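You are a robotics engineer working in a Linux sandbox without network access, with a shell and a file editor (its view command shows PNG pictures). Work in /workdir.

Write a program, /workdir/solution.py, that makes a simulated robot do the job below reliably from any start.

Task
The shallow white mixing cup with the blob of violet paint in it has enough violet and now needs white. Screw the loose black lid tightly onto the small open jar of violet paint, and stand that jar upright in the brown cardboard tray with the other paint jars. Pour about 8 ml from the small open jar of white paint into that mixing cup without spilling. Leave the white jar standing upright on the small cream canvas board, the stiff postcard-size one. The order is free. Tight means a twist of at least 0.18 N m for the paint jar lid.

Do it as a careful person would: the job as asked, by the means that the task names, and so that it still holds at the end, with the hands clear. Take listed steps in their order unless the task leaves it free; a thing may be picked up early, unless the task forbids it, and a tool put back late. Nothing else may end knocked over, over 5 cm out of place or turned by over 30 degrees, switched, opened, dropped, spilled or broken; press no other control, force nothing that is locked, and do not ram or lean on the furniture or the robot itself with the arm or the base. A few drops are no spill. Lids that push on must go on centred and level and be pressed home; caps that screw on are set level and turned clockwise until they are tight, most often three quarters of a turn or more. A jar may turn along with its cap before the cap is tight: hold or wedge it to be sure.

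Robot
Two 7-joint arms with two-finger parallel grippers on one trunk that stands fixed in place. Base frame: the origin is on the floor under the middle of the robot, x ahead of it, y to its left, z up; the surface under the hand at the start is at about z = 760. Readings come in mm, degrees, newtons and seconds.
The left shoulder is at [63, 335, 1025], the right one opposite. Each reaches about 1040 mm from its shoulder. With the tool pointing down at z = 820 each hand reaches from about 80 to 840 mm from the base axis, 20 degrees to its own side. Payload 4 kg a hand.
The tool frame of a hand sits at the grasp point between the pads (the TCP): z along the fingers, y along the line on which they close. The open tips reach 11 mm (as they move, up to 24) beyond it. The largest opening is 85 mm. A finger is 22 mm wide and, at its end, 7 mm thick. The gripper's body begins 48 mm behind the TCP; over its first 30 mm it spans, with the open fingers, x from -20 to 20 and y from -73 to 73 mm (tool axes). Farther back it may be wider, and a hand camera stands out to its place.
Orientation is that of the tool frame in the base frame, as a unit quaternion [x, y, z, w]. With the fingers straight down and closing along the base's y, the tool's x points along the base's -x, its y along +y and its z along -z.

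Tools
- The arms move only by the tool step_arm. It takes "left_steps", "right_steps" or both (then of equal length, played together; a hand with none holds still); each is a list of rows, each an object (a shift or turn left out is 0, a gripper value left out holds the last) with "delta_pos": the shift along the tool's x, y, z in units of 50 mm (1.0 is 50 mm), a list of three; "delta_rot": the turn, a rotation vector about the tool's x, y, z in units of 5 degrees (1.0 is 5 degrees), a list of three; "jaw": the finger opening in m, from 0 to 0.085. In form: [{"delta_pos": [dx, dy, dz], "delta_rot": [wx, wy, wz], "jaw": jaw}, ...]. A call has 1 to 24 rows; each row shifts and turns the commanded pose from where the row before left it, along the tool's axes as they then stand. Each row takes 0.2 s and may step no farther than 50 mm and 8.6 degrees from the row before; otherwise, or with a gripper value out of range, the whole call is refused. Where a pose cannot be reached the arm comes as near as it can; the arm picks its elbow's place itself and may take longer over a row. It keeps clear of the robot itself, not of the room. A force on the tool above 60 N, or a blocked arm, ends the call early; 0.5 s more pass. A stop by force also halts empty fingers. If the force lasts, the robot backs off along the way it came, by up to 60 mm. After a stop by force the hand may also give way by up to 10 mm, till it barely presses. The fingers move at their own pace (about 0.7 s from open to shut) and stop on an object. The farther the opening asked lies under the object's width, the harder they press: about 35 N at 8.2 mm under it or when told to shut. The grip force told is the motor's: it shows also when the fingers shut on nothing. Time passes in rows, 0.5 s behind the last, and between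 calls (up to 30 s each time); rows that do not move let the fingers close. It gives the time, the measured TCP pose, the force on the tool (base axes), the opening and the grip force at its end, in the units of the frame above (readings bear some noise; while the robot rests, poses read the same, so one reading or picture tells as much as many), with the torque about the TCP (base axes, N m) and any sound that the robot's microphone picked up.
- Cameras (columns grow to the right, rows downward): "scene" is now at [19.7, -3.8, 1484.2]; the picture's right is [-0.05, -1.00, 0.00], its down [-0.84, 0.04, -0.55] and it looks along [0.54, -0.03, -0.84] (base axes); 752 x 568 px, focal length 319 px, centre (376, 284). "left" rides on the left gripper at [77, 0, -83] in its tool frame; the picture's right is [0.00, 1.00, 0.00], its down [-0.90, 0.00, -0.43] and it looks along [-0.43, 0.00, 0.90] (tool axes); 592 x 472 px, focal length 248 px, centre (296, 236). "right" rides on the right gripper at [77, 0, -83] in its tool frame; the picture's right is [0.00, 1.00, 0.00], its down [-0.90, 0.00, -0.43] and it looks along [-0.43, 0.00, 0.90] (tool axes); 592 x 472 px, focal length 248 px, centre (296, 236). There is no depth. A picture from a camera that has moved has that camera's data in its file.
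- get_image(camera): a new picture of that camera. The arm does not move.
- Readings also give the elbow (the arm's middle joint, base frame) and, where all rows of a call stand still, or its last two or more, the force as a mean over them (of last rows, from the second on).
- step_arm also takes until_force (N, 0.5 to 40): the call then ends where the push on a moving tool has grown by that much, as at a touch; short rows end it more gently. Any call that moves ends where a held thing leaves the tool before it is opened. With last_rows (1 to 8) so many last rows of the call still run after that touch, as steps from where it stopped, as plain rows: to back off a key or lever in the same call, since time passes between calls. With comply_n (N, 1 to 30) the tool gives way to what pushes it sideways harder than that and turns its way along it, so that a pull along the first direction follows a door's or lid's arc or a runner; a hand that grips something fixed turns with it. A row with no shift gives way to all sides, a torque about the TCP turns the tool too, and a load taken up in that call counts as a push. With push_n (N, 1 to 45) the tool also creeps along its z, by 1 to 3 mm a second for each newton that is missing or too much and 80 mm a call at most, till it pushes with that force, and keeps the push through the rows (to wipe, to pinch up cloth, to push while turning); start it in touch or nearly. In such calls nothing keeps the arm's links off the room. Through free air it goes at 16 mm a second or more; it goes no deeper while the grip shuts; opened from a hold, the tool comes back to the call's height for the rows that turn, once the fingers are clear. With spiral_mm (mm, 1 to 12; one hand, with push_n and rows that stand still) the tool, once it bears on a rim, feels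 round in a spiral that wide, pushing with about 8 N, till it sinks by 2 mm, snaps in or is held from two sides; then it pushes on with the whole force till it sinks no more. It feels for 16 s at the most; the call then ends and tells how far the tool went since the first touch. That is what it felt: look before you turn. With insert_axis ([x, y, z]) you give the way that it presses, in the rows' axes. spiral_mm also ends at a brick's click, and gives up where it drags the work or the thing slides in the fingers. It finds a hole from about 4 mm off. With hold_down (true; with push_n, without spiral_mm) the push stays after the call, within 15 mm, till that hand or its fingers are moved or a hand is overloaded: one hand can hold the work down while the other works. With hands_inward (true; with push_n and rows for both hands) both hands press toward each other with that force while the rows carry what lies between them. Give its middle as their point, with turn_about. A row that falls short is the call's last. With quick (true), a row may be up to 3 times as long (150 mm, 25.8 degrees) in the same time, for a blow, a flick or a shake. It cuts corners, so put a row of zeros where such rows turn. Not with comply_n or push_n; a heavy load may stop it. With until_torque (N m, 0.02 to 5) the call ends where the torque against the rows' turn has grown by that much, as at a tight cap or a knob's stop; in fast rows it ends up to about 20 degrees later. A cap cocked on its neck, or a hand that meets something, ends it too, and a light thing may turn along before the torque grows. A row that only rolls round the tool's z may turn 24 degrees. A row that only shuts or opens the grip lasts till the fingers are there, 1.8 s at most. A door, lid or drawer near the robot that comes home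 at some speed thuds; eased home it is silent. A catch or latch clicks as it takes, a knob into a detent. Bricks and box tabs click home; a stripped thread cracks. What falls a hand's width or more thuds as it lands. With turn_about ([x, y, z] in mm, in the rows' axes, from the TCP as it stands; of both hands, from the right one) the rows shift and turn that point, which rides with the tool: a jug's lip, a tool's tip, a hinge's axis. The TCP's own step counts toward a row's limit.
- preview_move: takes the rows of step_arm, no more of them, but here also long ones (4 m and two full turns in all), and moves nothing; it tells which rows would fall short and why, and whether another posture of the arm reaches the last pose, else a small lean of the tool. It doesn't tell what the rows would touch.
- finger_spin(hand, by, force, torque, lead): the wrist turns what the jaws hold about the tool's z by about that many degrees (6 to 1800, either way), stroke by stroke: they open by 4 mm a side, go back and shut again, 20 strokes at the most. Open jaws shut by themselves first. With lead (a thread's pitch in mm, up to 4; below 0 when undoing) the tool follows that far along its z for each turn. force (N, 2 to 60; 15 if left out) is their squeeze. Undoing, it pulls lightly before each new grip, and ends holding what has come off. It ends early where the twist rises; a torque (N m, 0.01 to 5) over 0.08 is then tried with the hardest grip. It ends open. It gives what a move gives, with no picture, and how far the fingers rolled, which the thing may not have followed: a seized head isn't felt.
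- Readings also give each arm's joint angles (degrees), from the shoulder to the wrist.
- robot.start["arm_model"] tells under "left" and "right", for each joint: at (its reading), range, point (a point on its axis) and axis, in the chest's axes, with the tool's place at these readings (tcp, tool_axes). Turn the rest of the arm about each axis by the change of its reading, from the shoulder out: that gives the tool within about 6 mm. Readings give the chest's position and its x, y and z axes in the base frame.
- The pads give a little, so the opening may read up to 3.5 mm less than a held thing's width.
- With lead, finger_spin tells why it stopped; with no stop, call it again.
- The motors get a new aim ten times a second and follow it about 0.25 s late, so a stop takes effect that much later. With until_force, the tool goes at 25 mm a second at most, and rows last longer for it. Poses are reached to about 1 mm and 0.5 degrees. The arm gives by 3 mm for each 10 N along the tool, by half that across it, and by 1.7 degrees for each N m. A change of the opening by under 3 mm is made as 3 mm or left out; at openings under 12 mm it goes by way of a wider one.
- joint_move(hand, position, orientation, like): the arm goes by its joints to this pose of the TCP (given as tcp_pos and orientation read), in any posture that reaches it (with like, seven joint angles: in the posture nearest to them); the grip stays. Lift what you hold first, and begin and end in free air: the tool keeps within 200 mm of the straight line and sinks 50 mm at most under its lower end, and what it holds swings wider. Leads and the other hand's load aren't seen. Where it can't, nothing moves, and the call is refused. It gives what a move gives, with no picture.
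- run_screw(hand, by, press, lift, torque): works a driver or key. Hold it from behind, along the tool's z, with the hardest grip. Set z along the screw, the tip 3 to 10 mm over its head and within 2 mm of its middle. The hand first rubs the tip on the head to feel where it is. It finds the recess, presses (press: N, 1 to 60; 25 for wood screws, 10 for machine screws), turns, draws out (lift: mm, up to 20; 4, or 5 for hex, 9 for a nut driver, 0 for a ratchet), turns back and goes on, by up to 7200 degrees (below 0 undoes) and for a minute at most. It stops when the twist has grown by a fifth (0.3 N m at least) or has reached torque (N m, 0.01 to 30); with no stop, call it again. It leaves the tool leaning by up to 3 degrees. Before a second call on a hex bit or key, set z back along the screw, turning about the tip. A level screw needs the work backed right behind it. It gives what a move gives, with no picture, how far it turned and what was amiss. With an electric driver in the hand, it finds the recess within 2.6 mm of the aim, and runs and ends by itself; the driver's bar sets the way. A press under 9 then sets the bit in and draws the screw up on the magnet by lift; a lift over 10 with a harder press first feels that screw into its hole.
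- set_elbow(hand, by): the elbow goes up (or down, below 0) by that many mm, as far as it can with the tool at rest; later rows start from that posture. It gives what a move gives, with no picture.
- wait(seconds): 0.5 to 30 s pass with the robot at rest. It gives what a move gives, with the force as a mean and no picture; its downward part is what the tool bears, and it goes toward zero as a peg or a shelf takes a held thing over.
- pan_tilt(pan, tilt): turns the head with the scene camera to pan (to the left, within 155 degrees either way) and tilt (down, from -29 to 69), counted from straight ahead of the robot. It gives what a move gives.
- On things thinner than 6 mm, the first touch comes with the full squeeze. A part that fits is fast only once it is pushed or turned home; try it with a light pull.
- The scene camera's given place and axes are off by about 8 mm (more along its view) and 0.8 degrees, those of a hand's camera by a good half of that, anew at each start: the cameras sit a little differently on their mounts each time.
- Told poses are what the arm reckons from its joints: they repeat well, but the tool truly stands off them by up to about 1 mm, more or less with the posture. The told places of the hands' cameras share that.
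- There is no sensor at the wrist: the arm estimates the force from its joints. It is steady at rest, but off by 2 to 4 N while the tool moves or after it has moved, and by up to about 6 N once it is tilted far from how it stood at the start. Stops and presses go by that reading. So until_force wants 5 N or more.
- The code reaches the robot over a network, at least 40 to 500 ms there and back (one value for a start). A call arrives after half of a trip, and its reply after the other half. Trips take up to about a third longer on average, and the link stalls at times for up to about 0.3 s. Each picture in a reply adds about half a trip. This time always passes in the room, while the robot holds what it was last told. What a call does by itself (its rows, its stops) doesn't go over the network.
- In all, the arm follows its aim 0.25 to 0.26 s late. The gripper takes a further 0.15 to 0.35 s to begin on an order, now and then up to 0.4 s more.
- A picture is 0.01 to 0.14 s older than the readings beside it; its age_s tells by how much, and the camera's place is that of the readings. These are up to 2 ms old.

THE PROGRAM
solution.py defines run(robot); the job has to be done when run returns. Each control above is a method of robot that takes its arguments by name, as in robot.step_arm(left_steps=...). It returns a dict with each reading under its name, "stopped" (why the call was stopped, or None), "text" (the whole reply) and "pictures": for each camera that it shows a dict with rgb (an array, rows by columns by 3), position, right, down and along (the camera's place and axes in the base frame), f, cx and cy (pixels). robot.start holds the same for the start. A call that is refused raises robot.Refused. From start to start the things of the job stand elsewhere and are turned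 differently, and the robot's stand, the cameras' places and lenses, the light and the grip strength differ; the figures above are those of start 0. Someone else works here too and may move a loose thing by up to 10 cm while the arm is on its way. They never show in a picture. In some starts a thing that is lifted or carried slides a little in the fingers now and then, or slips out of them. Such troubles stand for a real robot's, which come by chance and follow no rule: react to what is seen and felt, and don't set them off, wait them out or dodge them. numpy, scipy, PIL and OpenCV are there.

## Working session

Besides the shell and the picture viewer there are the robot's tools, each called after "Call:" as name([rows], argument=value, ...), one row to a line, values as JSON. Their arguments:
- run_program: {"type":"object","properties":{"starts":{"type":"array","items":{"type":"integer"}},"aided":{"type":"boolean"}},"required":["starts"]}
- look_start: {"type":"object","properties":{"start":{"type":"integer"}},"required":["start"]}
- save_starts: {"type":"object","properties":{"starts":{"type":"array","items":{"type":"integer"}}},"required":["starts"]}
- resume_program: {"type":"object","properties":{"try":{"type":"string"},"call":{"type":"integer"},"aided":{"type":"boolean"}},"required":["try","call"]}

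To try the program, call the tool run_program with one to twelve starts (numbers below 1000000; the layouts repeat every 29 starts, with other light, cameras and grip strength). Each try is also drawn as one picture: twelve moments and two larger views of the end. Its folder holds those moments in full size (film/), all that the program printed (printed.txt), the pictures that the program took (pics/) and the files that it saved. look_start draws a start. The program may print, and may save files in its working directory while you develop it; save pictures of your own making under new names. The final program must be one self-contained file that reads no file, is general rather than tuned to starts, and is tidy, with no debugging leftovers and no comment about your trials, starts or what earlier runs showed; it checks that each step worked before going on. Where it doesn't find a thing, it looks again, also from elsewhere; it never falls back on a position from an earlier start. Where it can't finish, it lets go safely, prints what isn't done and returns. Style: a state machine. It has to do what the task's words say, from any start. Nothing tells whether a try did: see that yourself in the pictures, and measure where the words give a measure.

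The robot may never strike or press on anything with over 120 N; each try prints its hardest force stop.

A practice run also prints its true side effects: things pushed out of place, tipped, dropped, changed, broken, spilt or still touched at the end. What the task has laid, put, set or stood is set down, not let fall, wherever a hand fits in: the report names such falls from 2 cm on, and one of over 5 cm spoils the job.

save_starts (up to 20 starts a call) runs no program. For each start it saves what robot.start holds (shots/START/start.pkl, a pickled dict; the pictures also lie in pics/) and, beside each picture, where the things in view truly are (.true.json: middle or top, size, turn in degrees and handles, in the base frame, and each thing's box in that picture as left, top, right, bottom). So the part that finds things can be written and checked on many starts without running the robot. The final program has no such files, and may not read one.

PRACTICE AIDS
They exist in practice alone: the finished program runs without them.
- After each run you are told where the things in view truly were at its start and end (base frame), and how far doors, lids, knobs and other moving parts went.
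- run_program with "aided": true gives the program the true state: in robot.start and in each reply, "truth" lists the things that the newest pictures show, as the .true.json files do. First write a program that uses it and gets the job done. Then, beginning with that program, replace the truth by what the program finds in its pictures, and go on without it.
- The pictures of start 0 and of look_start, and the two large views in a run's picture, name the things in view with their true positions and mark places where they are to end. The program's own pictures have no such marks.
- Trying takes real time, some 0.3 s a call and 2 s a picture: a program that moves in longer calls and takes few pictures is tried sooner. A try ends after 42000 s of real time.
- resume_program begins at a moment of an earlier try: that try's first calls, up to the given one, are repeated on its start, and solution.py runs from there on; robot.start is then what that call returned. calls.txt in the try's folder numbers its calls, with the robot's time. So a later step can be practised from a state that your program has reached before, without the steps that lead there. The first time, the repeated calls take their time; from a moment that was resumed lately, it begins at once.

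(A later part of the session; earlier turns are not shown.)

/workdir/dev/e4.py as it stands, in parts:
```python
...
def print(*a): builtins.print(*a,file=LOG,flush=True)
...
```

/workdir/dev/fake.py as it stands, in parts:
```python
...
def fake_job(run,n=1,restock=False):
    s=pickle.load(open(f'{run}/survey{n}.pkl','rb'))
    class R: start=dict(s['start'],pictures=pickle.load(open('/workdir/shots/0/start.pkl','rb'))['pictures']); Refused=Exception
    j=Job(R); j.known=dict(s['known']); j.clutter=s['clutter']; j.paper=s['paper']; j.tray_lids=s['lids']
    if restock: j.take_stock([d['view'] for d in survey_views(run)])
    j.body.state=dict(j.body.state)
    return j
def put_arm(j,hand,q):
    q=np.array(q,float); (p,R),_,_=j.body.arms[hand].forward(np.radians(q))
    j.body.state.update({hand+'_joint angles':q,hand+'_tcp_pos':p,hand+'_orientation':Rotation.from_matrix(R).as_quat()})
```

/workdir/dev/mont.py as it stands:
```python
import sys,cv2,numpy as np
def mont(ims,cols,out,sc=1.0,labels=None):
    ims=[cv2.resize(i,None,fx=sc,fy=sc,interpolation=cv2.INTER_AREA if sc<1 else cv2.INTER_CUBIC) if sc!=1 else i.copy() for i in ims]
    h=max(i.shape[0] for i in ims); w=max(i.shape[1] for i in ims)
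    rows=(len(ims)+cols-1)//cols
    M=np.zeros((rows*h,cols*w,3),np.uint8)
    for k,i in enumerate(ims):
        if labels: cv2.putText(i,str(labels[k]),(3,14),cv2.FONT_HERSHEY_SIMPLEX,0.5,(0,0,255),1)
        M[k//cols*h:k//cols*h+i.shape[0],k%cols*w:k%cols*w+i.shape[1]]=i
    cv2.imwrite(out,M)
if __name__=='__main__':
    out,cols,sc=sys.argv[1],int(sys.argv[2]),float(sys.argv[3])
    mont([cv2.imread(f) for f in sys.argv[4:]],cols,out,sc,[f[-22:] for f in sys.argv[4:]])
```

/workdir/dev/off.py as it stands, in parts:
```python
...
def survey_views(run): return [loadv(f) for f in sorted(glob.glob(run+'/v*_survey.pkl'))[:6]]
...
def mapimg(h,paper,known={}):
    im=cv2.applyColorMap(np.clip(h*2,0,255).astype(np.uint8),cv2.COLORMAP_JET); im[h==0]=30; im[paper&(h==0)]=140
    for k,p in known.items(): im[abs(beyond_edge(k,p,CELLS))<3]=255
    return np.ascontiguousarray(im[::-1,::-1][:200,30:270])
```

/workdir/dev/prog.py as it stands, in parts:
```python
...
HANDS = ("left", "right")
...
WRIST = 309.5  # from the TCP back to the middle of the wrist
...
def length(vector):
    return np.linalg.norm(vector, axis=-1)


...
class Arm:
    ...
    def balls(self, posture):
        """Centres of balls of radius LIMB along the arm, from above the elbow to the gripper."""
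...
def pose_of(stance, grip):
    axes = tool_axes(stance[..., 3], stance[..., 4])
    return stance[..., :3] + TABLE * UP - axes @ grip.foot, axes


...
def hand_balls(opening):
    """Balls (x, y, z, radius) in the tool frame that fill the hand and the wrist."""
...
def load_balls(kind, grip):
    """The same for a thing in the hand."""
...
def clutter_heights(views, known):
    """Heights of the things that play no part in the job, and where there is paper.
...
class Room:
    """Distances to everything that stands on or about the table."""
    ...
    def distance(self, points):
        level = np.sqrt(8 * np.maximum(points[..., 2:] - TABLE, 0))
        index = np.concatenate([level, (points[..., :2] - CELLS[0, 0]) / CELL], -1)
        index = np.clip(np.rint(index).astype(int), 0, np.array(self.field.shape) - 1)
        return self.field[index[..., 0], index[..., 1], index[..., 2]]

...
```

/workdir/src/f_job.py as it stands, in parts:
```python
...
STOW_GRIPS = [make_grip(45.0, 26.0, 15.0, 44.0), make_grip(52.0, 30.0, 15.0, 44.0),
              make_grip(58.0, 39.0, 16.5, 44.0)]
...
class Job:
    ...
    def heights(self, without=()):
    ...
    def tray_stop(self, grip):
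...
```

```bash
cd /workdir && cat src/e_body.py src/c_arm.py
```

```text
# ----------------------------------------------------------------------------- the robot

def gripper_blocks(opening):
    """Corner points, in the tool frame, of blocks that cover the gripper."""
    def block(x, y, z):
        return np.array(np.meshgrid(x, y, z)).reshape(3, -1).T

    tip, half = tip_depth(opening), opening / 2
    side = [block((-12.5, 12.5), (half - 1, half + 14), (tip + 1, tip - 40)),
            np.vstack([block((-20, 20), (half, half + 33), (tip - 38, tip - 50)),
                       block((-20, 20), (8, 70), (-56,))])]
    return side + [b * (1, -1, 1) for b in side] + [block((-20, 14), (-40, 40), (-47, -60))]


class Body:
    """The robot's controls in terms of stances, and what each hand holds."""

    def __init__(self, robot):
        self.robot = robot
        self.state = robot.start
        self.arms = {hand: Arm(robot.start, hand) for hand in HANDS}
        self.grip = dict.fromkeys(HANDS, BARE)
        self.holds = dict.fromkeys(HANDS)
        self.told_mount = {}
        for hand in HANDS:
            place, axes = self.pose(hand)
            camera = told_camera(robot.start["pictures"][hand])
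            self.told_mount[hand] = (camera[0] - place) @ axes, axes.T @ camera[1]
        self.mount = dict(self.told_mount)

    def call(self, control, **arguments):
        try:
            reply = getattr(self.robot, control)(**arguments)
        except self.robot.Refused as refusal:
            raise Setback(f"{control} was refused: {refusal}") from refusal
        if "left_tcp_pos" in reply:
            self.state = reply
        return reply

    def reading(self, hand, name):
        return np.array(self.state[f"{hand}_{name}"], float)

    def pose(self, hand):
        axes = Rotation.from_quat(self.reading(hand, "orientation")).as_matrix()
        return self.reading(hand, "tcp_pos"), axes

    def posture(self, hand):
        return np.radians(self.reading(hand, "joint angles"))

    def stance(self, hand):
        return stance_of(self.pose(hand), self.grip[hand])

    def width(self, hand):
        return float(self.reading(hand, "gripper_width"))

    def play(self, hand, rows, **options):
        """Run rows; True if the stop that the options ask for ended them."""
        for first in range(0, len(rows), 24):
            stopped = self.call("step_arm", **{f"{hand}_steps": rows[first:first + 24]},
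                                **options)["stopped"]
            if self.holds[hand] and self.width(hand) < 21:
                kind, self.holds[hand] = self.holds[hand], None
                raise Setback(f"the {NAMES[kind]} slipped out of the {hand} hand")
            if stopped and not options:
                raise Setback(f"the {hand} hand was stopped: {stopped}")
            if stopped:
                return True
        return False

    def rows(self, hand, path, pace, turn):
        """Rows that take the grip's foot along straight lines through these stances."""
        grip, (place, axes) = self.grip[hand], self.pose(hand)
        rows = []
        for stance in np.reshape(path, (-1, 5)):
            end_place, end_axes = pose_of(stance, grip)
            foot, first_axes = place + axes @ grip.foot, axes
            shift, spin = end_place + end_axes @ grip.foot - foot, turn_between(axes, end_axes)
            count = int(max(length(shift) / pace, np.degrees(length(spin)) / turn)) + 1
            for step in range(1, count + 1):
                next_axes = turned(spin * step / count) @ first_axes
                next_place = foot + shift * step / count - next_axes @ grip.foot
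                rows.append({"delta_pos": ((next_place - place) @ axes / 50).tolist(),
                             "delta_rot": (np.degrees(spin / count) @ axes / 5).tolist()})
                place, axes = next_place, next_axes
        return rows

    def move(self, hand, path, pace=36.0, turn=7.0, **options):
        """Go through the stances; True if a touch that the options ask for ended it."""
        if self.play(hand, self.rows(hand, path, pace, turn), **options):
            return True
        if length(self.stance(hand)[:3] - np.reshape(path, (-1, 5))[-1, :3]) > 14:
            raise Setback(f"the {hand} hand fell short of its aim")
        return False

    def settle(self, hand, stance, within=0.6):
        """Go to a stance, and correct what is left once the arm is at rest."""
        self.play(hand, self.rows(hand, stance, 20.0, 5.0) + [{}])
        for _ in range(3):
            if length(self.stance(hand)[:3] - stance[:3]) < within:
                break
            self.play(hand, self.rows(hand, stance, 20.0, 5.0) + [{}])

    def set_opening(self, hand, opening):
        self.play(hand, [{"jaw": opening / 1000}, {}])

    def let_go(self, hand, opening):
        self.holds[hand] = None
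        self.set_opening(hand, opening)

    def withdraw(self, hand):
        """Rise clear of what stands between the fingers, and on to the height for travel."""
        stance, grip = self.stance(hand), self.grip[hand]
        if self.pose(hand)[0][2] < TABLE + TRAVEL_HEIGHT - 20:
            clear = raised(stance, np.clip(TABLE + 90 - self.pose(hand)[0][2], 0, 45))
            self.play(hand, self.rows(hand, clear, 15.0, 5.0))
            self.play(hand, self.rows(hand, hovering(clear, grip), 36.0, 7.0))

    def enter(self, hand, plan):
        """Go by the joints to where the plan begins."""
        self.grip[hand] = plan.grip
        place, axes = pose_of(hovering(plan.ways[0][0], plan.grip), plan.grip)
        reply = self.call("joint_move", hand=hand, position=place.tolist(),
                          orientation=Rotation.from_matrix(axes).as_quat().tolist(),
                          like=np.degrees(plan.posture).tolist())
        if reply["stopped"]:
            raise Setback(f"the {hand} arm was stopped: {reply['stopped']}")

    def photograph(self, hand):
        """A picture from a hand's camera, the tool's pose at that time, and what hides things."""
        picture = self.call("get_image", camera=hand)["pictures"][hand]
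        camera, mount = told_camera(picture), self.told_mount[hand]
        axes = camera[1] @ mount[1].T
        pose = camera[0] - axes @ mount[0], axes
        hidden = [pose[0] + block @ axes.T for block in gripper_blocks(self.width(hand))]
        if self.holds[hand]:
            grip, corners = self.grip[hand], ROUND[self.holds[hand]]
            rim = heading(np.arange(0.0, 360.0, 30.0)) * (corners[:, 0].max() + 3)
            solid = np.vstack([rim, rim + (corners[-1, 1] + 2) * UP]) @ tool_axes(0.0, grip.lean)
            hidden.append(pose[0] + (grip.foot + solid) @ axes.T)
        place, axes = self.pose(OTHER[hand])
        blocks = gripper_blocks(self.width(OTHER[hand]))
        blocks.append(np.array(np.meshgrid((-45, 45), (-65, 65), (-56, -350))).reshape(3, -1).T)
        return picture, pose, hidden + [place + block @ axes.T for block in blocks]

    def view(self, hand, photo=None):
        picture, (place, axes), hidden = photo or self.photograph(hand)
        mount = self.mount[hand]
        return View(picture, (place + axes @ mount[0], axes @ mount[1]), hidden)


# ---------------------------------------------------------------------------- kinematics

class Arm:
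    """One arm's kinematics, for whole arrays of postures (joint angles in radians)."""

    def __init__(self, start, hand):
        model = start["arm_model"][hand]
        origin, chest = np.array(start["chest position"]), np.array(start["chest axes"])
        self.zero = np.radians(model["at"])
        self.low, self.high = np.radians(model["range"]).T
        self.points = origin + np.array(model["point"]) @ chest
        axes = np.array(model["axis"]) @ chest
        self.axes = axes / length(axes)[:, None]
        self.tcp = origin + np.array(model["tcp"]) @ chest
        self.tool = Rotation.from_matrix((np.array(model["tool_axes"]) @ chest).T).as_matrix()

    def forward(self, posture):
        """The tool's pose, and a point and the axis of each joint."""
        turn = np.broadcast_to(np.eye(3), posture.shape[:-1] + (3, 3))
        shift = np.zeros(posture.shape[:-1] + (3,))
        points, axes = [], []
        for k, (point, axis) in enumerate(zip(self.points, self.axes)):
            points.append(turn @ point + shift)
            axes.append(turn @ axis)
            angle = (posture[..., k] - self.zero[k])[..., None, None]
            cross = np.cross(np.eye(3), axis)
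            turn = turn @ (np.eye(3) + np.sin(angle) * cross + (1 - np.cos(angle)) * cross @ cross)
            shift = points[-1] - turn @ point
        return (turn @ self.tcp + shift, turn @ self.tool), np.stack(points, -2), np.stack(axes, -2)

    def toward(self, posture, pose, free=1.0):
        """One least-motion step toward a pose, as the robot's rows take it."""
        (place, tool), points, axes = self.forward(posture)
        twist = np.cross(tool, pose[1], axis=-2).sum(-1) / 2
        miss = np.concatenate([(pose[0] - place) / 1000, twist], -1)
        rates = np.concatenate([np.cross(axes, (place[:, None] - points) / 1000), axes], -1)
        rates = rates * np.reshape(free, (-1, 1))
        square = np.swapaxes(rates, 1, 2) @ rates + 2e-5 * np.eye(6)
        step = (rates @ np.linalg.solve(square, miss[..., None]))[..., 0]
        return posture + step / np.maximum(abs(step).max(1, keepdims=True) / 0.6, 1)

    def miss(self, posture, pose):
        """How far the tool is from a pose, with a turn counted at a lever of 150 mm."""
        place, tool = self.forward(posture)[0]
        return length(place - pose[0]) + 150 * length(tool - pose[1]).max(-1)

    def postures(self, pose):
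        """Postures with the elbow up that reach each of these poses, and their pose's index."""
        swivels = np.radians([-75, -50, -25, 0, 25, 50, 75])
        index = np.repeat(np.arange(len(pose[0])), len(swivels))
        posture = np.tile(np.radians([0, 35, 0, 90, 0, 50, 0]), (len(index), 1))
        posture[:, 2] = np.tile(swivels, len(pose[0]))
        wrist = pose[0] - WRIST * pose[1][..., 2] - self.points[0]
        posture[:, 0] = -np.radians(azimuth_of(wrist))[index] - 0.7 * posture[:, 2]
        for flipped in (False, True):
            if flipped:
                twin = posture * (1, 1, 1, 1, 1, -1, 1) + (0, 0, 0, 0, np.pi, 0, np.pi)
                posture, index = np.vstack([posture, twin]), np.tile(index, 2)
            aim = pose[0][index], pose[1][index]
            for _ in range(6 if flipped else 26):
                posture = self.toward(posture, aim, free=(1, 1, 0, 1, 1, 1, 1))
        posture = (posture + np.pi) % (2 * np.pi) - np.pi
        good = (self.miss(posture, aim) < 2) & (self.slack(posture) > 5) & (posture[:, 1] > -0.5)
        return posture[good], index[good]

    def slack(self, posture):
        """Degrees left to the nearest joint limit."""
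        return np.degrees(np.minimum(posture - self.low, self.high - posture).min(-1))

    def balls(self, posture):
        """Centres of balls of radius LIMB along the arm, from above the elbow to the gripper."""
        (place, tool), points, _ = self.forward(posture)
        shoulder, elbow, wrist = points[..., 1, :], points[..., 3, :], points[..., 5, :]
        return np.stack([0.3 * shoulder + 0.7 * elbow]
                        + [elbow + share * (wrist - elbow) for share in (0, 0.33, 0.67, 1)]
                        + [place - back * tool[..., 2] for back in (230, 160)], -2)
```

```bash
cd /workdir && cat src/b_vision.py
```

```text
# -------------------------------------------------------------------------------- vision

# Straight outline edges of the open gripper's one half, in the tool frame.
GRIPPER_EDGES = np.array([
    [(12.2, -71.8, -53.1), (11.7, -73.9, -41.3)], [(7.2, -64.3, -32.9), (7.6, -59.1, -31.3)],
    [(6.8, -55.9, -24.3), (6.9, -55.6, -6.7)], [(10.7, -46.6, 7.3), (10.3, -42.7, 7.7)],
    [(4.6, -42.5, 10.5), (-6.5, -42.5, 10.5)], [(-10.9, -42.5, 2.9), (-10.9, -42.5, -25.2)],
    [(10.6, -15.4, -48.9), (10.6, -9.2, -48.9)], [(10.5, -8.7, -48.7), (10.6, -3.7, -49.9)]])
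TABLE_AREA = ((150.0, -560.0), (1070.0, 560.0))


def pixels(image, uv):
    """Bilinear samples of an image at the points uv; zero outside it."""
    flat = np.clip(np.nan_to_num(uv.reshape(-1, 2), nan=-9), -9, 9999).astype(np.float32)
    count = len(flat)
    sheet = np.resize(flat, (count // 1024 + 1, 1024, 2))
    values = cv2.remap(image, sheet, None, cv2.INTER_LINEAR)
    return values.reshape(-1, *image.shape[2:])[:count].reshape(uv.shape[:-1] + image.shape[2:])


def peaks(strength, offsets):
    """Offset and height of each row's highest peak; the height is 0 if it lies at an end."""
    rows = np.arange(len(strength))
    best = strength.argmax(1)
    k = np.clip(best, 1, len(offsets) - 2)
    before, top, after = strength[rows, k - 1], strength[rows, k], strength[rows, k + 1]
    shift = np.clip(0.5 * (before - after) / np.minimum(before - 2 * top + after, -1e-6), -1, 1)
    return offsets[k] + shift * (offsets[1] - offsets[0]), top * (best == k)


def told_camera(picture):
    """The camera's pose as the robot tells it; the axes are right, down and along."""
    axes = np.column_stack([picture["right"], picture["down"], picture["along"]])
    return np.array(picture["position"], float), Rotation.from_matrix(axes).as_matrix()


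def calibrate_mount(pictures, mount):
    """A hand camera's true pose in the tool frame, from where the open gripper shows."""
    edges = np.concatenate([GRIPPER_EDGES, (GRIPPER_EDGES * (1, -1, 1))[:, ::-1]])
    share = np.linspace(0.08, 0.92, 6)[:, None]
    points = (edges[:, None, 0] * (1 - share) + edges[:, None, 1] * share).reshape(-1, 3)
    greys = [cv2.GaussianBlur(p["rgb"].max(2).astype(np.float32), (0, 0), 0.8) for p in pictures]
    focal, centre = pictures[0]["f"], np.array([pictures[0]["cx"], pictures[0]["cy"]]) - 0.5
    last = np.array(greys[0].shape[::-1]) - 1

    def pose(error):
        return mount[0] + error[:3], turned(np.radians(error[3:])) @ mount[1]

    def project(where, error):
        place, axes = pose(error)
        local = (where - place) @ axes
        return centre + focal * local[..., :2] / local[..., 2:]

    def pictured(uv, margin):
        return np.all((uv > margin) & (uv < last - margin), -1)

    error = np.zeros(6)
    along = project(edges[:, 1], error) - project(edges[:, 0], error)
    outward = np.repeat(along[:, ::-1] * (1, -1) / length(along)[:, None], len(share), 0)
    shifts = np.mgrid[-12:13, -12:13, -14:15:2].reshape(3, -1).T
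    uv = project(points - shifts[:, None], error)
    contrast = 0
    for grey in greys:
        inner, outer = pixels(grey, uv - 2 * outward), pixels(grey, uv + 2 * outward)
        contrast += np.clip((outer - inner) / (outer + inner + 20), -0.1, 0.35)
    error[:3] = shifts[np.where(pictured(uv, 2), contrast, 0.15 * len(greys)).sum(1).argmax()]
    for reach in (4, 3, 2):
        start = project(points, error)
        offsets = np.arange(-reach, reach + 0.1, 0.5)
        line = start[:, None] + outward[:, None] * offsets[:, None]
        step = 0.5 * outward[:, None]
        found = [peaks(pixels(g, line + step) - pixels(g, line - step), offsets) for g in greys]

        def misfit(e):
            moved = ((project(points, e) - start) * outward).sum(1)
            each = [(offset - moved) * (height > 10) * pictured(start, reach + 1)
                    for offset, height in found]
            return np.concatenate(each + [e[3:] * np.sqrt(len(greys))])

        error = least_squares(misfit, error, loss="cauchy", f_scale=0.4).x
    return pose(error)


class View:
    """A picture with its camera's pose, its colour classes, and the robot masked out."""

    def __init__(self, picture, camera, hidden=()):
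        self.place, self.axes = camera
        self.focal = picture["f"]
        self.centre = np.array([picture["cx"], picture["cy"]]) - 0.5
        self.rgb = cv2.GaussianBlur(picture["rgb"].astype(np.float32) / 255, (0, 0), 0.6)
        seen = np.ones(self.rgb.shape[:2], np.uint8)
        for solid in hidden:
            ahead = solid[(solid - self.place) @ self.axes[:, 2] > 5]
            if len(ahead) > 2:
                hull = cv2.convexHull(self.project(ahead).round().astype(np.int32))
                cv2.fillConvexPoly(seen, hull, 0)
        seen = seen > 0
        hue, saturation, value = cv2.split(cv2.cvtColor(self.rgb, cv2.COLOR_RGB2HSV))
        table = (abs(hue - 197) < 16) & (saturation > 0.62) & (value > 0.1)
        self.level = np.median(value[table & seen]) if (table & seen).sum() > 500 else 0.65
        value = value / self.level
        classes = {
            "seen": seen,
            "table": table,
            "bare": table & (saturation > 0.8),
            "pale": (saturation < 0.3) & (value > 0.56),
            "violet": (abs(hue - 258) < 27) & (saturation > 0.35),
            "dark": (saturation < 0.42) & (value < 0.52),
            "brown": (abs(hue - 40) < 20) & (saturation > 0.27) & (value > 0.12),
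        }
        self.mask = {name: (mask & seen).astype(np.float32) for name, mask in classes.items()}
        # Tint, which a shadow leaves as it is, and a little brightness.
        total = self.rgb.sum(2, keepdims=True) + 0.1 * self.level
        self.tone = np.dstack([self.rgb / total, 0.16 * np.log(total)])

    def project(self, points):
        local = (points - self.place) @ self.axes
        return self.centre + self.focal * local[..., :2] / np.maximum(local[..., 2:], 1e-3)

    def sample(self, image, xy, height=0.0):
        """What an image of this view shows at points so high over the table."""
        return pixels(image, self.project(at_height(xy, height)))

    def share(self, colour, xy, height=0.0):
        return self.sample(self.mask[colour], xy, height)

    def spread(self, height):
        """By how much a level shape at this height looks larger on the table behind it."""
        above = self.place[2] - TABLE
        return above / np.maximum(above - height, 1.0)

    def behind(self, xy, height):
        """The point of the table that a raised point hides."""
        return self.place[:2] + (xy - self.place[:2]) * np.asarray(self.spread(height))[..., None]

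    def grain(self, xy):
        """About how many mm of the table a pixel covers there."""
        ray = at_height(xy, 0) - self.place
        return length(ray) / self.focal * np.sqrt(length(ray) / abs(ray[..., 2]))


def round_outline(view, xy, circles, count=36):
    """Outline of an upright round thing as thrown on the table: points and outward normals."""
    centres = view.behind(np.asarray(xy)[..., None, :], circles[:, 1])
    radii = circles[:, 0] * view.spread(circles[:, 1])
    middle = (centres[..., :1, :] + centres[..., -1:, :]) / 2
    rays = heading(np.arange(count) * 360 / count)[:, :2]
    along = np.einsum("...ci,ri->...rc", centres - middle, rays)
    half_chord = (radii ** 2 - ((centres - middle) ** 2).sum(-1))[..., None, :] + along ** 2
    reach = np.where(half_chord > 0, along + np.sqrt(np.maximum(half_chord, 0)), 0)
    points = middle + reach.max(-1)[..., None] * rays
    normals = points - np.take_along_axis(centres, reach.argmax(-1)[..., None], -2)
    return points, normals / length(normals)[..., None]


def box_outline(view, place, size, count=14):
    """The same for a box at place = (x, y, yaw)."""
    points, normals = [], []
    for side in range(4):
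        normal, along = heading(place[2] + 90.0 * np.array([side, side + 1]))[:, :2]
        middle = place[:2] + normal * size[side % 2] / 2
        line = middle + np.outer(np.linspace(-0.44, 0.44, count) * size[1 - side % 2], along)
        faces_camera = (view.place[:2] - middle) @ normal > 0
        points.append(view.behind(line, 0.0 if faces_camera else size[2]))
        normals.append(np.tile(normal, (count, 1)))
    return np.concatenate(points), np.concatenate(normals)


def outline(view, kind, place):
    if kind in BOXES:
        return box_outline(view, place, BOXES[kind])
    return round_outline(view, place, ROUND[kind])


def fit_outline(view, shape, guess, reaches=(7.0, 3.5, 2.0), image=None, least=0.05):
    """Move the outline shape(parameters) onto the picture's edges.

    Gives the parameters, the share of the visible outline that lies on an edge, and the
    share of the outline that is visible.
    """
    image = view.tone if image is None else image
    best = np.array(guess, float)
    for reach in reaches:
        start, normals = shape(best)
        grain = view.grain(start.mean(0))
        offsets = np.linspace(-1, 1, 21) * (reach + grain)
        line = start[:, None] + normals[:, None] * offsets[:, None]
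        step = 1.2 * grain * normals[:, None]
        change = length(view.sample(image, line + step) - view.sample(image, line - step))
        offset, height = peaks(change * (1 - 0.4 * np.linspace(-1, 1, 21) ** 2), offsets)
        visible = np.minimum(view.share("seen", line + step), view.share("seen", line - step))
        visible = visible.min(1) > 0.99
        weight = visible * (height > least) * np.minimum(height / (3 * least), 1)
        before = best

        def misfit(p):
            moved = ((shape(p)[0] - start) * normals).sum(1)
            return np.r_[(offset - moved) * weight, 0.05 * (p - before)]

        fit = least_squares(misfit, best, loss="soft_l1", f_scale=0.5 * grain, diff_step=1e-5)
        best = fit.x
    close = abs(fit.fun[:len(weight)]) < (1.0 + grain) * weight
    return best, close.sum() / max(visible.sum(), 1), visible.mean()


def round_likeness(view, kind, xy):
    """How much this view shows that round thing at the points xy (0 to 1), and its weight."""
    circles = ROUND[kind]
    top = circles[-1, 1]
    points, normals = round_outline(view, xy, circles, 24)
    gap = 2.0 + 1.2 * view.grain(xy)[:, None, None]
    inner, outer = points - gap * normals, points + gap * normals
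    visible = view.share("seen", inner) * view.share("seen", outer) > 0.99

    def around(values):
        return (values * visible).sum(1) / np.maximum(visible.sum(1), 1)

    def patch(colour, radius, height):
        spots = np.concatenate([heading(np.arange(0, 360, 45) + 22 * k)[:, :2] * radius * k / 2
                                for k in (1, 2)])
        where = xy[:, None] + spots
        return (view.share(colour, where, height).sum(1)
                / np.maximum(view.share("seen", where, height).sum(1), 4))

    contrast = length(view.sample(view.tone, inner) - view.sample(view.tone, outer))
    edge = around(np.clip(contrast / 0.12, 0, 1))
    if kind == "cup":
        rim = around(view.share("pale", inner) * (1 - view.share("pale", outer)))
        score = (rim + edge) / 2 * np.minimum(patch("violet", 20, 2) / 0.12, 1)
    elif kind == "violet":
        score = patch("violet", 9, top) * (1 - around(view.share("violet", outer))) * (1 + edge) / 2
    elif kind == "white":
        plain = around(np.maximum(view.share("table", outer), view.share("pale", outer)))
        body = 1 - around(view.share("table", inner))
        score = patch("pale", 9, top) * patch("pale", 8, top / 2) ** 0.5 * edge * plain * body
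    else:
        score = patch("dark", 11, top) * (1 - around(view.share("dark", outer))) * edge
        if kind == "lid":
            score = score * around(view.share("dark", inner)) ** 0.5
    weight = np.clip(visible.mean(1) * 2.5 - 1, 0, 1) * view.share("seen", xy, top)
    return score, weight / view.grain(xy)


def find_round(views, kind, area, step, allowed):
    """The likeliest place of a round thing in the area, and its likeness."""
    cells = grid(*area, step).reshape(-1, 2)
    cells = cells[allowed(cells)]
    colour = {"violet": "violet", "white": "pale", "cup": "pale"}.get(kind, "dark")
    radius, top = ROUND[kind][-1]
    probes = heading(np.arange(0, 360, 60))[:, :2] * (radius - 6)
    promising = np.zeros(len(cells), bool)
    for view in views:
        promising |= view.share(colour, cells[:, None] + probes, top).sum(1) > 3.5
    cells = cells[promising]
    if not len(cells):
        return None, 0.0
    scores, weights = np.stack([round_likeness(view, kind, cells) for view in views], 1)
    likeness = (scores * weights).sum(0) / (weights.sum(0) + 0.03)
    return cells[likeness.argmax()], likeness.max()


def find_box(views, kind, area, step, allowed):
    """The likeliest (x, y, yaw) of the tray or the board in the area, and its likeness."""
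    long, wide, high = BOXES[kind]
    reach = step * np.ceil((np.hypot(long, wide) / 2 + 15) / step)
    cells = grid(np.subtract(area[0], reach), np.add(area[1], reach), step)
    layers = 0
    for view in views:
        if kind == "tray":
            own, fill = view.mask["brown"], view.mask["seen"] - view.mask["table"]
        else:
            rough = cv2.morphologyEx(view.rgb.min(2), cv2.MORPH_GRADIENT, disc(3)) / view.level
            own, fill = view.mask["pale"], view.mask["pale"] * (rough < 0.14)
        image = np.dstack([own, fill, view.mask["table"], view.mask["seen"]])
        layers = layers + view.sample(image, cells, high / 2) / view.grain(cells)[..., None] ** 3
    layers = (layers / (layers[..., 3:] + 1e-3)).astype(np.float32)
    wanted = allowed(cells) & np.all((cells >= area[0]) & (cells <= area[1]), -1)
    offsets = grid((-reach, -reach), (reach, reach), step)

    def means(region):
        """Shares of its own colour, of its filling and of table in that region round each cell."""
        sums = cv2.filter2D(layers, -1, (region / region.sum()).astype(np.float32))
        return np.moveaxis(sums[..., :3] / np.maximum(sums[..., 3:], 0.3), -1, 0)

    best = (None, 0.0)
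    for yaw in np.arange(0.0, 180.0, 6.0):
        u, v = np.moveaxis(offsets @ heading([yaw, yaw + 90])[:, :2].T, -1, 0)
        beyond = np.maximum(abs(u) - long / 2, abs(v) - wide / 2)
        inner, outer = abs(beyond + 9) < 6, abs(beyond - 8) < 5
        rim, about, fill = means(inner), means(outer), means(beyond < -12)[1]
        if kind == "tray":
            score = (rim[0] - about[0]) * fill
        else:
            # A sheet of paper fits three of the board's sides, but never both long ones.
            ends = [means(outer & (sign * v > wide / 2))[0] for sign in (1, -1)]
            score = (rim[0] - about[0]) * (1 - np.maximum(*ends) ** 3) * fill ** 3
        score = score * np.minimum(about[2] / 0.4, 1) * wanted
        if score.max() > best[1]:
            best = (np.r_[cells.reshape(-1, 2)[score.argmax()], yaw], score.max())
    return best


def beyond_edge(kind, place, xy):
    """How far points lie outside a thing's footprint (below zero: inside)."""
    offset = xy[..., :2] - place[:2]
    if kind in ROUND:
        return length(offset) - ROUND[kind][:, 0].max()
    local = abs(offset @ heading([place[2], place[2] + 90])[:, :2].T)
    local = local - np.array(BOXES[kind][:2]) / 2
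    return length(np.maximum(local, 0)) + np.minimum(local.max(-1), 0)


def find(views, kind, known, near=None, within=0.0):
    """Where a thing is, on the whole table or near a point; None if the views don't show it."""
    area = TABLE_AREA if near is None else (near[:2] - within, near[:2] + within)

    def allowed(cells):
        free = np.ones(cells.shape[:-1], bool)
        for other, place in known.items():
            if other != kind and other != "board" and (kind, other) != ("capped", "tray"):
                free &= beyond_edge(other, place, cells) > 8
        return free

    search = find_box if kind in BOXES else find_round
    place, likeness = search(views, kind, area, 4.0 if near is None else 3.0, allowed)
    if likeness < 0.4:
        return None
    view = max(views, key=lambda v: v.share("seen", outline(v, kind, place)[0]).mean() ** 3
               / v.grain(place[:2]))
    return fit_outline(view, lambda p: outline(view, kind, p), place)[0]


def lids_in_tray(views, tray):
    """Points, in the tray's own axes, where the middle of a dark lid may be."""
    local = grid((-96, -44), (96, 44), 4.0).reshape(-1, 2)
    spots = tray[:2] + local @ heading([tray[2], tray[2] + 90])[:, :2]
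    patch = spots[:, None] + heading(np.arange(0, 360, 45))[:, :2] * 10
    dark = seen = 0
    for view in views:
        weight = 1 / view.grain(spots) ** 2
        dark = dark + weight * view.share("dark", patch, 41.0).mean(1)
        seen = seen + weight * view.share("seen", patch, 41.0).mean(1)
    return local[dark > 0.8 * seen]


def arc(view, xy, radius, height, azimuths):
    """Part of a level circle as thrown on the table: points and outward normals."""
    normals = heading(azimuths)[:, :2]
    return view.behind(xy + radius * normals, height), normals


def lid_in_hand(view, foot, axes):
    """Where the held lid's middle is, from the arc of its lower edge that faces the camera."""
    azimuths = azimuth_of(axes[:, 0]) + np.linspace(-62, 62, 25)
    return fit_outline(view, lambda p: arc(view, p, LID[0, 0], foot[2] - TABLE, azimuths),
                       foot[:2], (6.0, 2.0, 1.0))[0]


def mouth_of_jar(view, guess):
    """Where the middle of the violet jar's mouth is, from the paint inside its rim."""
    green_lack = (view.rgb[..., 2] - view.rgb[..., 1]) / (view.rgb[..., 2] + 0.05 * view.level)
    return fit_outline(view, lambda p: arc(view, p, 10.5, JAR[-1, 1], np.arange(0.0, 360.0, 10.0)),
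                       guess, (2.5, 1.0), green_lack[..., None] * (1, 0, 0.0))[0]
```

```bash
cd /workdir && cat dev/harness.py dev/fake.py dev/t_plan.py dev/off.py; ls runs
```

```text
# ======================= development harness (not part of the final program)
import pickle as _pk, time as _time, traceback as _tb, sys as _sys
_LOG = open('log.txt', 'w')
_N = dict(tray='paint tray', cup='mixing cup', board='postcard-size canvas board', violet='violet paint jar', capped='violet paint jar', lid='paint jar lid', white='white paint jar')
class _D: n = 0; truth = []; state = ''; job = None; t0 = _time.time(); all = {}
def _log(*a):
    print(*[np.round(x, 1).tolist() if isinstance(x, np.ndarray) else round(float(x), 2) if isinstance(x, (float, np.floating)) else x for x in a], file=_LOG, flush=True)
def _true(kind, near=None):
    c = [np.array(t.get('centre', t.get('top'))) for t in _D.all.values() if t['name'] == _N[kind]]
    if kind == 'lid': c = [x for x in c if x[2] < 790] or c
    if not c: return None
    return min(c, key=lambda x: length(x[:2] - near[:2])) if near is not None else c[0]
_call = Body.call
def _wcall(self, control, **k):
    r = _call(self, control, **k)
    tr = r.get('truth')
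    if control == 'get_image' and tr:
        _D.truth = tr
        for t in tr:
            if t['name'] != 'paint jar lid' or t['centre'][0] < 690 or t['centre'][2] < 785: _D.all[t['name']] = t
    if control != 'get_image':
        h = k.get('hand') or ('right' if 'right_steps' in k else 'left')
        ex = [l[:150] for l in r['text'].split('\n') if not l.startswith(('left_', 'right_', 'left j', 'right j', 'chest', 'head', 'time'))]
        o = {a: b for a, b in k.items() if a not in ('hand', 'left_steps', 'right_steps', 'position', 'orientation', 'like')}
        _log('   .', r['time'], control[:5], h[0], len(k.get(h + '_steps', [])), o or '', self.stance(h), 'w', self.width(h), r[h + '_gripper_force'], 'F', r[h + '_ft_force'], 'Tz', r['left_ft_torque'][2], r['right_ft_torque'][2], 'q', np.round(r[h + '_joint angles']).astype(int).tolist(), *ex)
    return r
Body.call = _wcall
_photo = Body.photograph
def _wphoto(self, hand):
    p = _photo(self, hand); _D.n += 1
    pic = dict(p[0]); pic['png'] = cv2.imencode('.png', np.ascontiguousarray(pic.pop('rgb')))[1]
    _pk.dump(dict(pic=pic, pose=p[1], hidden=p[2], hand=hand, mount=self.mount[hand], told=self.told_mount[hand], truth=_D.truth, all=dict(_D.all), known=dict(_D.job.known), stance=self.stance(hand), grip=tuple(self.grip[hand]), holds=dict(self.holds), state=_D.state, time=self.state['time']), open(f'v{_D.n:03d}_{_D.state}.pkl', 'wb'))
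    _log('  pic', _D.n, hand, *[(t['name'][:6], t['centre'], t['yaw'], t['tilt']) for t in _D.truth if t['name'] == _N.get(self.holds[hand])][:0 if self.holds[hand] == 'lid' else 1])
    return p
Body.photograph = _wphoto
_find = find
def find(views, kind, known, near=None, within=0.0):
    t = _time.time(); f = _find(views, kind, known, near, within); T = _true(kind, f)
    _log('  find', kind, within, f, 'ERR' if T is not None else '', (f[:2] - T[:2] if f is not None else T) if T is not None else '', f'{_time.time() - t:.1f}s')
    return f
_plan = Planner.plan
def _wplan(self, stops, grip, load=None, start=None):
    t = _time.time(); p = _plan(self, stops, grip, load, start)
    _log('  plan', grip.lean, load, *(['NONE'] if p is None else ['cost', p.cost, *[w[0] for w in p.ways], np.array(p.heights), '' if p.posture is None else np.degrees(p.posture).round()]), f'{_time.time() - t:.1f}s')
    return p
Planner.plan = _wplan
def _wrapfn(name):
    f = globals()[name]
    def w(*a, **k):
        r = f(*a, **k); _log('  ' + name, *(r if isinstance(r, tuple) else [r])); return r
    globals()[name] = w
for _n in ('lid_in_hand', 'mouth_of_jar') + tuple(globals().get('_EXTRA', ())): _wrapfn(_n)
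def _wrapstate(name):
    f = getattr(Job, name)
    def w(self):
        _D.state = name; _log('STATE', name, self.body.state['time'], f'real {_time.time() - _D.t0:.0f}')
        try: r = f(self)
        except Setback as e: _log('SETBACK', e); raise
        if name == 'survey': _pk.dump(dict(mount=self.body.mount, known=self.known, clutter=self.clutter, paper=self.paper, lids=self.tray_lids, start={k: v for k, v in self.body.robot.start.items() if k != 'pictures'}), open(f'survey{self.surveys}.pkl', 'wb'))
        if name in globals().get('_STOP_AFTER', ()): return None
        return r
    setattr(Job, name, w)
for _n in ('survey', 'recover', 'finish', 'hold_jar', 'shift_jar', 'take_lid', 'seat_lid', 'reach_for_lid', 'screw_lid', 'take_capped', 'stow_capped', 'take_white', 'pour', 'place_white', 'turn_lid_over', 'inspect'):
    if hasattr(Job, _n): _wrapstate(_n)
def run(robot):
    _D.job = Job(robot)
    _D.job.done |= set(globals().get('_DONE', ()))
    try: _D.job.run()
    except Exception: _log(_tb.format_exc()); print(_tb.format_exc()[-600:])
    _log('END', _D.job.done, dict(_D.job.setbacks), f'real {_time.time() - _D.t0:.0f}')
"""offline Job from a logged survey"""
exec(open('/workdir/dev/off.py').read())
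def fake_job(run,n=1,restock=False):
    s=pickle.load(open(f'{run}/survey{n}.pkl','rb'))
    class R: start=dict(s['start'],pictures=pickle.load(open('/workdir/shots/0/start.pkl','rb'))['pictures']); Refused=Exception
    j=Job(R); j.known=dict(s['known']); j.clutter=s['clutter']; j.paper=s['paper']; j.tray_lids=s['lids']
    if restock: j.take_stock([d['view'] for d in survey_views(run)])
    j.body.state=dict(j.body.state)
    return j
def put_arm(j,hand,q):
    q=np.array(q,float); (p,R),_,_=j.body.arms[hand].forward(np.radians(q))
    j.body.state.update({hand+'_joint angles':q,hand+'_tcp_pos':p,hand+'_orientation':Rotation.from_matrix(R).as_quat()})
exec(open('/workdir/dev/fake.py').read())
for run in sys.argv[1:]:
    j=fake_job(run); j.clutter,j.paper=clutter_heights([d['view'] for d in survey_views(run)],j.known)
    put_arm(j,'right',[-24, 9, 6, 100, -1, 71, -135]); put_arm(j,'left',[13, 10, 49, 101, -8, 72, 8])
    j.known.pop('lid'); v=j.known.pop('violet'); room=Room(j.heights())
    if j.hold_costs(v[None],room)[0]>1:
        spots=grid((380,-160),(640,200),20.).reshape(-1,2); c=j.hold_costs(spots,room)+length(spots-v)/200+penalty(room.distance(at_height(spots,0))-16,45); v=spots[c.argmin()]
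    j.known['capped']=v; o=[]
    t=time.time()
    for kind,grips,st in (('capped',STOW_GRIPS,lambda g:[j.tray_stop(g)]),('white',POUR_GRIPS,lambda g:[j.cup_stop(g),j.board_stop(g)])):
        for h in HANDS:
            try: _,p=j.choose([h],kind,grips,st); o.append(f'{h[0]} {p.cost:.1f} L{p.grip.lean:.0f} az{[int(w[0,3]) for w in p.ways]} h{[int(x) for x in p.heights[1:]]}')
            except Setback: o.append(h[0]+' NONE')
        j.known.pop('capped',None); o.append('|')
    print(run[9:],*o,f'{time.time()-t:.0f}s',flush=True)
"""offline helpers: exec the program, load logged views"""
import pickle,glob,sys,os,time
sys.path.insert(0,'/workdir/dev')
from mont import mont
os.system('cat /workdir/src/[a-z]_*.py > /workdir/dev/prog.py')
exec(open('/workdir/dev/prog.py').read())
N=dict(tray='paint tray',cup='mixing cup',board='postcard-size canvas board',violet='violet paint jar',capped='violet paint jar',lid='paint jar lid',white='white paint jar')
def loadv(f,mount=None,hide=True):
    d=pickle.load(open(f,'rb')); d['pic']['rgb']=cv2.imdecode(d['pic']['png'],1)
    if mount is None:
        sv=sorted(glob.glob(os.path.dirname(f)+'/survey*.pkl'))
        mount=pickle.load(open(sv[0],'rb'))['mount'][d['hand']] if sv else d['mount']
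    P,R=d['pose']; d['view']=View(d['pic'],(P+R@mount[0],R@mount[1]),d['hidden'] if hide else ()); d['bgr']=np.ascontiguousarray(d['pic']['rgb'][:,:,::-1]); d['file']=f
    return d
def survey_views(run): return [loadv(f) for f in sorted(glob.glob(run+'/v*_survey.pkl'))[:6]]
def true_of(d,kind):
    c=[t for t in d['all'].values() if t['name']==N[kind]]
    if not c: return None
    t=c[0]; p=np.array(t.get('centre',t.get('top')))
    return np.r_[p[:2],t['yaw']] if kind in BOXES else p[:2]
def draw(d,pts,height=0,col=(0,0,255),sc=1,img=None,off=(0,0)):
    img=d['bgr'] if img is None else img
    for u in d['view'].project(at_height(pts,height)).reshape(-1,2):
        cv2.circle(img,tuple(np.clip((u-off+.5)*sc-.5,-99,9999).round().astype(int).tolist()),1 if sc>1 else 0,col,-1)
def mapimg(h,paper,known={}):
    im=cv2.applyColorMap(np.clip(h*2,0,255).astype(np.uint8),cv2.COLORMAP_JET); im[h==0]=30; im[paper&(h==0)]=140
    for k,p in known.items(): im[abs(beyond_edge(k,p,CELLS))<3]=255
    return np.ascontiguousarray(im[::-1,::-1][:200,30:270])
003_start0
004_start8
005_start37
005_start66
005_start8
006_start13
006_start18
006_start2
007_start13
007_start18
007_start2
008_start9
009_start0
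009_start18
009_start9
010_start1
010_start10
010_start11
010_start12
010_start14
010_start15
010_start16
010_start3
010_start4
010_start5
010_start6
010_start7
```

View /workdir/start0/pics/000_scene.png

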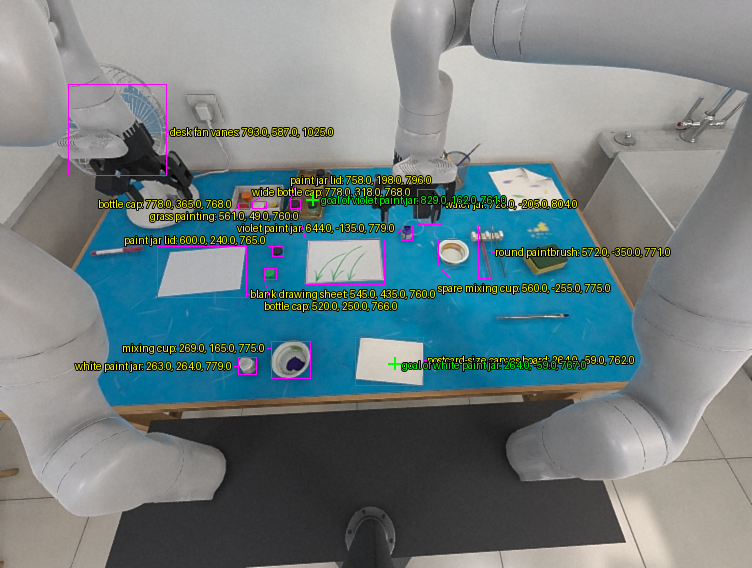

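```bash
cd /workdir && cat > dev/t_stow.py <<'E'
exec(open('/workdir/dev/fake.py').read())
for run in sys.argv[1:]:
    j=fake_job(run); j.clutter,j.paper=clutter_heights([d['view'] for d in survey_views(run)],j.known)
    put_arm(j,'right',[-24, 9, 6, 100, -1, 71, -135]); put_arm(j,'left',[13, 10, 49, 101, -8, 72, 8])
    j.known.pop('lid'); v=j.known.pop('violet'); j.known['capped']=v
    print(run, 'tray', j.known['tray'].round(), 'n lids pts', len(j.tray_lids))
    room=Room(j.heights(['capped']))
    for g in STOW_GRIPS:
        st=j.tray_stop(g); balls=np.vstack([hand_balls(g.opening),load_balls('capped',g)])
        pose=pose_of(st.ways[:,0],g)
        c=pose[0][...,None,:]+balls[:,:3]@np.swapaxes(pose[1],-1,-2); d=room.distance(c)-balls[:,3]
        for h in HANDS:
            reach=length(pose[0]-WRIST*pose[1][...,2]-j.body.arms[h].points[1])
            ok=np.where(reach<738)[0]; ok=ok[np.argsort(-d[ok].min(1))][:3]
            for k in ok: print(' ',g.lean,h,st.ways[k,0].round(),'cost',round(st.costs[k],1),'reach',reach[k].round(),'clear',d[k].min().round(1),'ball',balls[d[k].argmin()].round(), c[k,d[k].argmin()].round())
    cv2.imwrite('/tmp/m_'+run[-1]+'.png',cv2.resize(mapimg(j.heights(),j.paper,j.known),None,fx=3,fy=3,interpolation=0))
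E
python3 dev/t_stow.py runs/009_start0 runs/009_start9; python3 -c "
import cv2,numpy as np
cv2.imwrite('/tmp/a.png',np.hstack([cv2.imread('/tmp/m_0.png'),cv2.imread('/tmp/m_9.png')]))"
```

```text
runs/009_start0 tray [828. 164. 173.] n lids pts 66
  45.0 left [853. 179.   2. -15.  45.] cost 1.0 reach 577.0 clear -3.0 ball [ 0. 29.  2. 12.] [837. 154. 797.]
  45.0 left [853. 179.   2. -30.  45.] cost 1.0 reach 593.0 clear -4.6 ball [  0.  34. -16.  14.] [817. 161. 810.]
  45.0 left [888. 174.   2. -30.  45.] cost 1.0 reach 628.0 clear -5.5 ball [  0.  34. -16.  14.] [852. 156. 810.]
  45.0 right [873. 174.   2.  30.  45.] cost 0.7 reach 730.0 clear -7.0 ball [ 0. 29.  2. 12.] [880. 145. 797.]
  45.0 right [873. 174.   2.  45.  45.] cost 0.7 reach 737.0 clear -9.0 ball [ 0. 29.  2. 12.] [887. 147. 797.]
  45.0 right [853. 179.   2.  30.  45.] cost 1.0 reach 716.0 clear -9.0 ball [ 0. 29.  2. 12.] [860. 150. 797.]
  52.0 left [853. 179.   2. -15.  52.] cost 1.0 reach 552.0 clear -3.0 ball [ 0. 29.  2. 12.] [836. 154. 800.]
  52.0 left [853. 179.   2. -30.  52.] cost 1.0 reach 571.0 clear -4.6 ball [  0.  34. -16.  14.] [815. 162. 811.]
  52.0 left [888. 174.   2. -30.  52.] cost 1.0 reach 606.0 clear -5.5 ball [  0.  34. -16.  14.] [850. 157. 811.]
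  52.0 right [873. 174.   2.  30.  52.] cost 0.7 reach 704.0 clear -7.0 ball [ 0. 29.  2. 12.] [879. 144. 800.]
  52.0 right [873. 174.   2.  15.  52.] cost 0.7 reach 719.0 clear -9.0 ball [ 0. 29.  2. 12.] [871. 144. 800.]
  52.0 right [873. 174.   2.  45.  52.] cost 0.7 reach 713.0 clear -9.0 ball [ 0. 29.  2. 12.] [887. 147. 800.]
  58.0 left [888. 174.   2. -30.  58.] cost 1.0 reach 589.0 clear -0.7 ball [ 0. 29.  2. 12.] [863. 156. 809.]
  58.0 left [873. 174.   2.  30.  58.] cost 0.7 reach 646.0 clear -1.0 ball [-6. 26. 16.  6.] [883. 150. 796.]
  58.0 left [888. 174.   2.   0.  58.] cost 1.0 reach 574.0 clear -1.7 ball [ 6. 26. 16.  6.] [891. 148. 807.]
  58.0 right [873. 174.   2.  30.  58.] cost 0.7 reach 685.0 clear -1.0 ball [-6. 26. 16.  6.] [883. 150. 796.]
  58.0 right [873. 174.   2.  15.  58.] cost 0.7 reach 701.0 clear -3.5 ball [ 0. 29.  2. 12.] [869. 143. 809.]
  58.0 right [873. 174.   2.  45.  58.] cost 0.7 reach 694.0 clear -3.5 ball [ 0. 29.  2. 12.] [885. 145. 809.]
runs/009_start9 tray [926.  58. 159.] n lids pts 85
  45.0 left [981.  53.   2. -15.  45.] cost 0.6 reach 735.0 clear -7.0 ball [ 0. 29.  2. 12.] [965.  27. 797.]
  45.0 left [961.  63.   2. -30.  45.] cost 0.7 reach 721.0 clear -12.0 ball [ 0. 29.  2. 12.] [939.  42. 797.]
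  45.0 left [961.  63.   2. -15.  45.] cost 0.7 reach 713.0 clear -12.0 ball [ 0. 29.  2. 12.] [945.  37. 797.]
  52.0 left [961.  63.   2. -45.  52.] cost 0.7 reach 728.0 clear -4.0 ball [ 0. 29.  2. 12.] [933.  50. 800.]
  52.0 left [981.  53.   2. -30.  52.] cost 0.6 reach 718.0 clear -7.0 ball [ 0. 29.  2. 12.] [958.  33. 800.]
  52.0 left [981.  53.   2. -15.  52.] cost 0.6 reach 709.0 clear -7.0 ball [ 0. 29.  2. 12.] [964.  27. 800.]
  52.0 right [961.  63.   2.  30.  52.] cost 0.7 reach 734.0 clear -6.0 ball [  0.  34. -16.  14.] [957.  21. 811.]
  52.0 right [961.  63.   2.  15.  52.] cost 0.7 reach 736.0 clear -9.0 ball [ 0. 29.  2. 12.] [959.  32. 800.]
  58.0 left [981.  53.   2.   0.  58.] cost 0.6 reach 706.0 clear -3.0 ball [-6. 26. 16.  6.] [977.  27. 796.]
  58.0 left [961.  63.   2. -45.  58.] cost 0.7 reach 712.0 clear -3.0 ball [-6. 26. 16.  6.] [940.  47. 796.]
  58.0 left [1001.   48.    2.  -30.   58.] cost 0.9 reach 720.0 clear -3.0 ball [-6. 26. 16.  6.] [985.  27. 796.]
  58.0 right [961.  63.   2.  30.  58.] cost 0.7 reach 715.0 clear -0.7 ball [ 0. 29.  2. 12.] [965.  31. 809.]
  58.0 right [981.  53.   2.  15.  58.] cost 0.6 reach 731.0 clear -4.0 ball [ 0. 29.  2. 12.] [977.  21. 809.]
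  58.0 right [981.  53.   2.  30.  58.] cost 0.6 reach 730.0 clear -4.0 ball [ 0. 29.  2. 12.] [985.  21. 809.]
```

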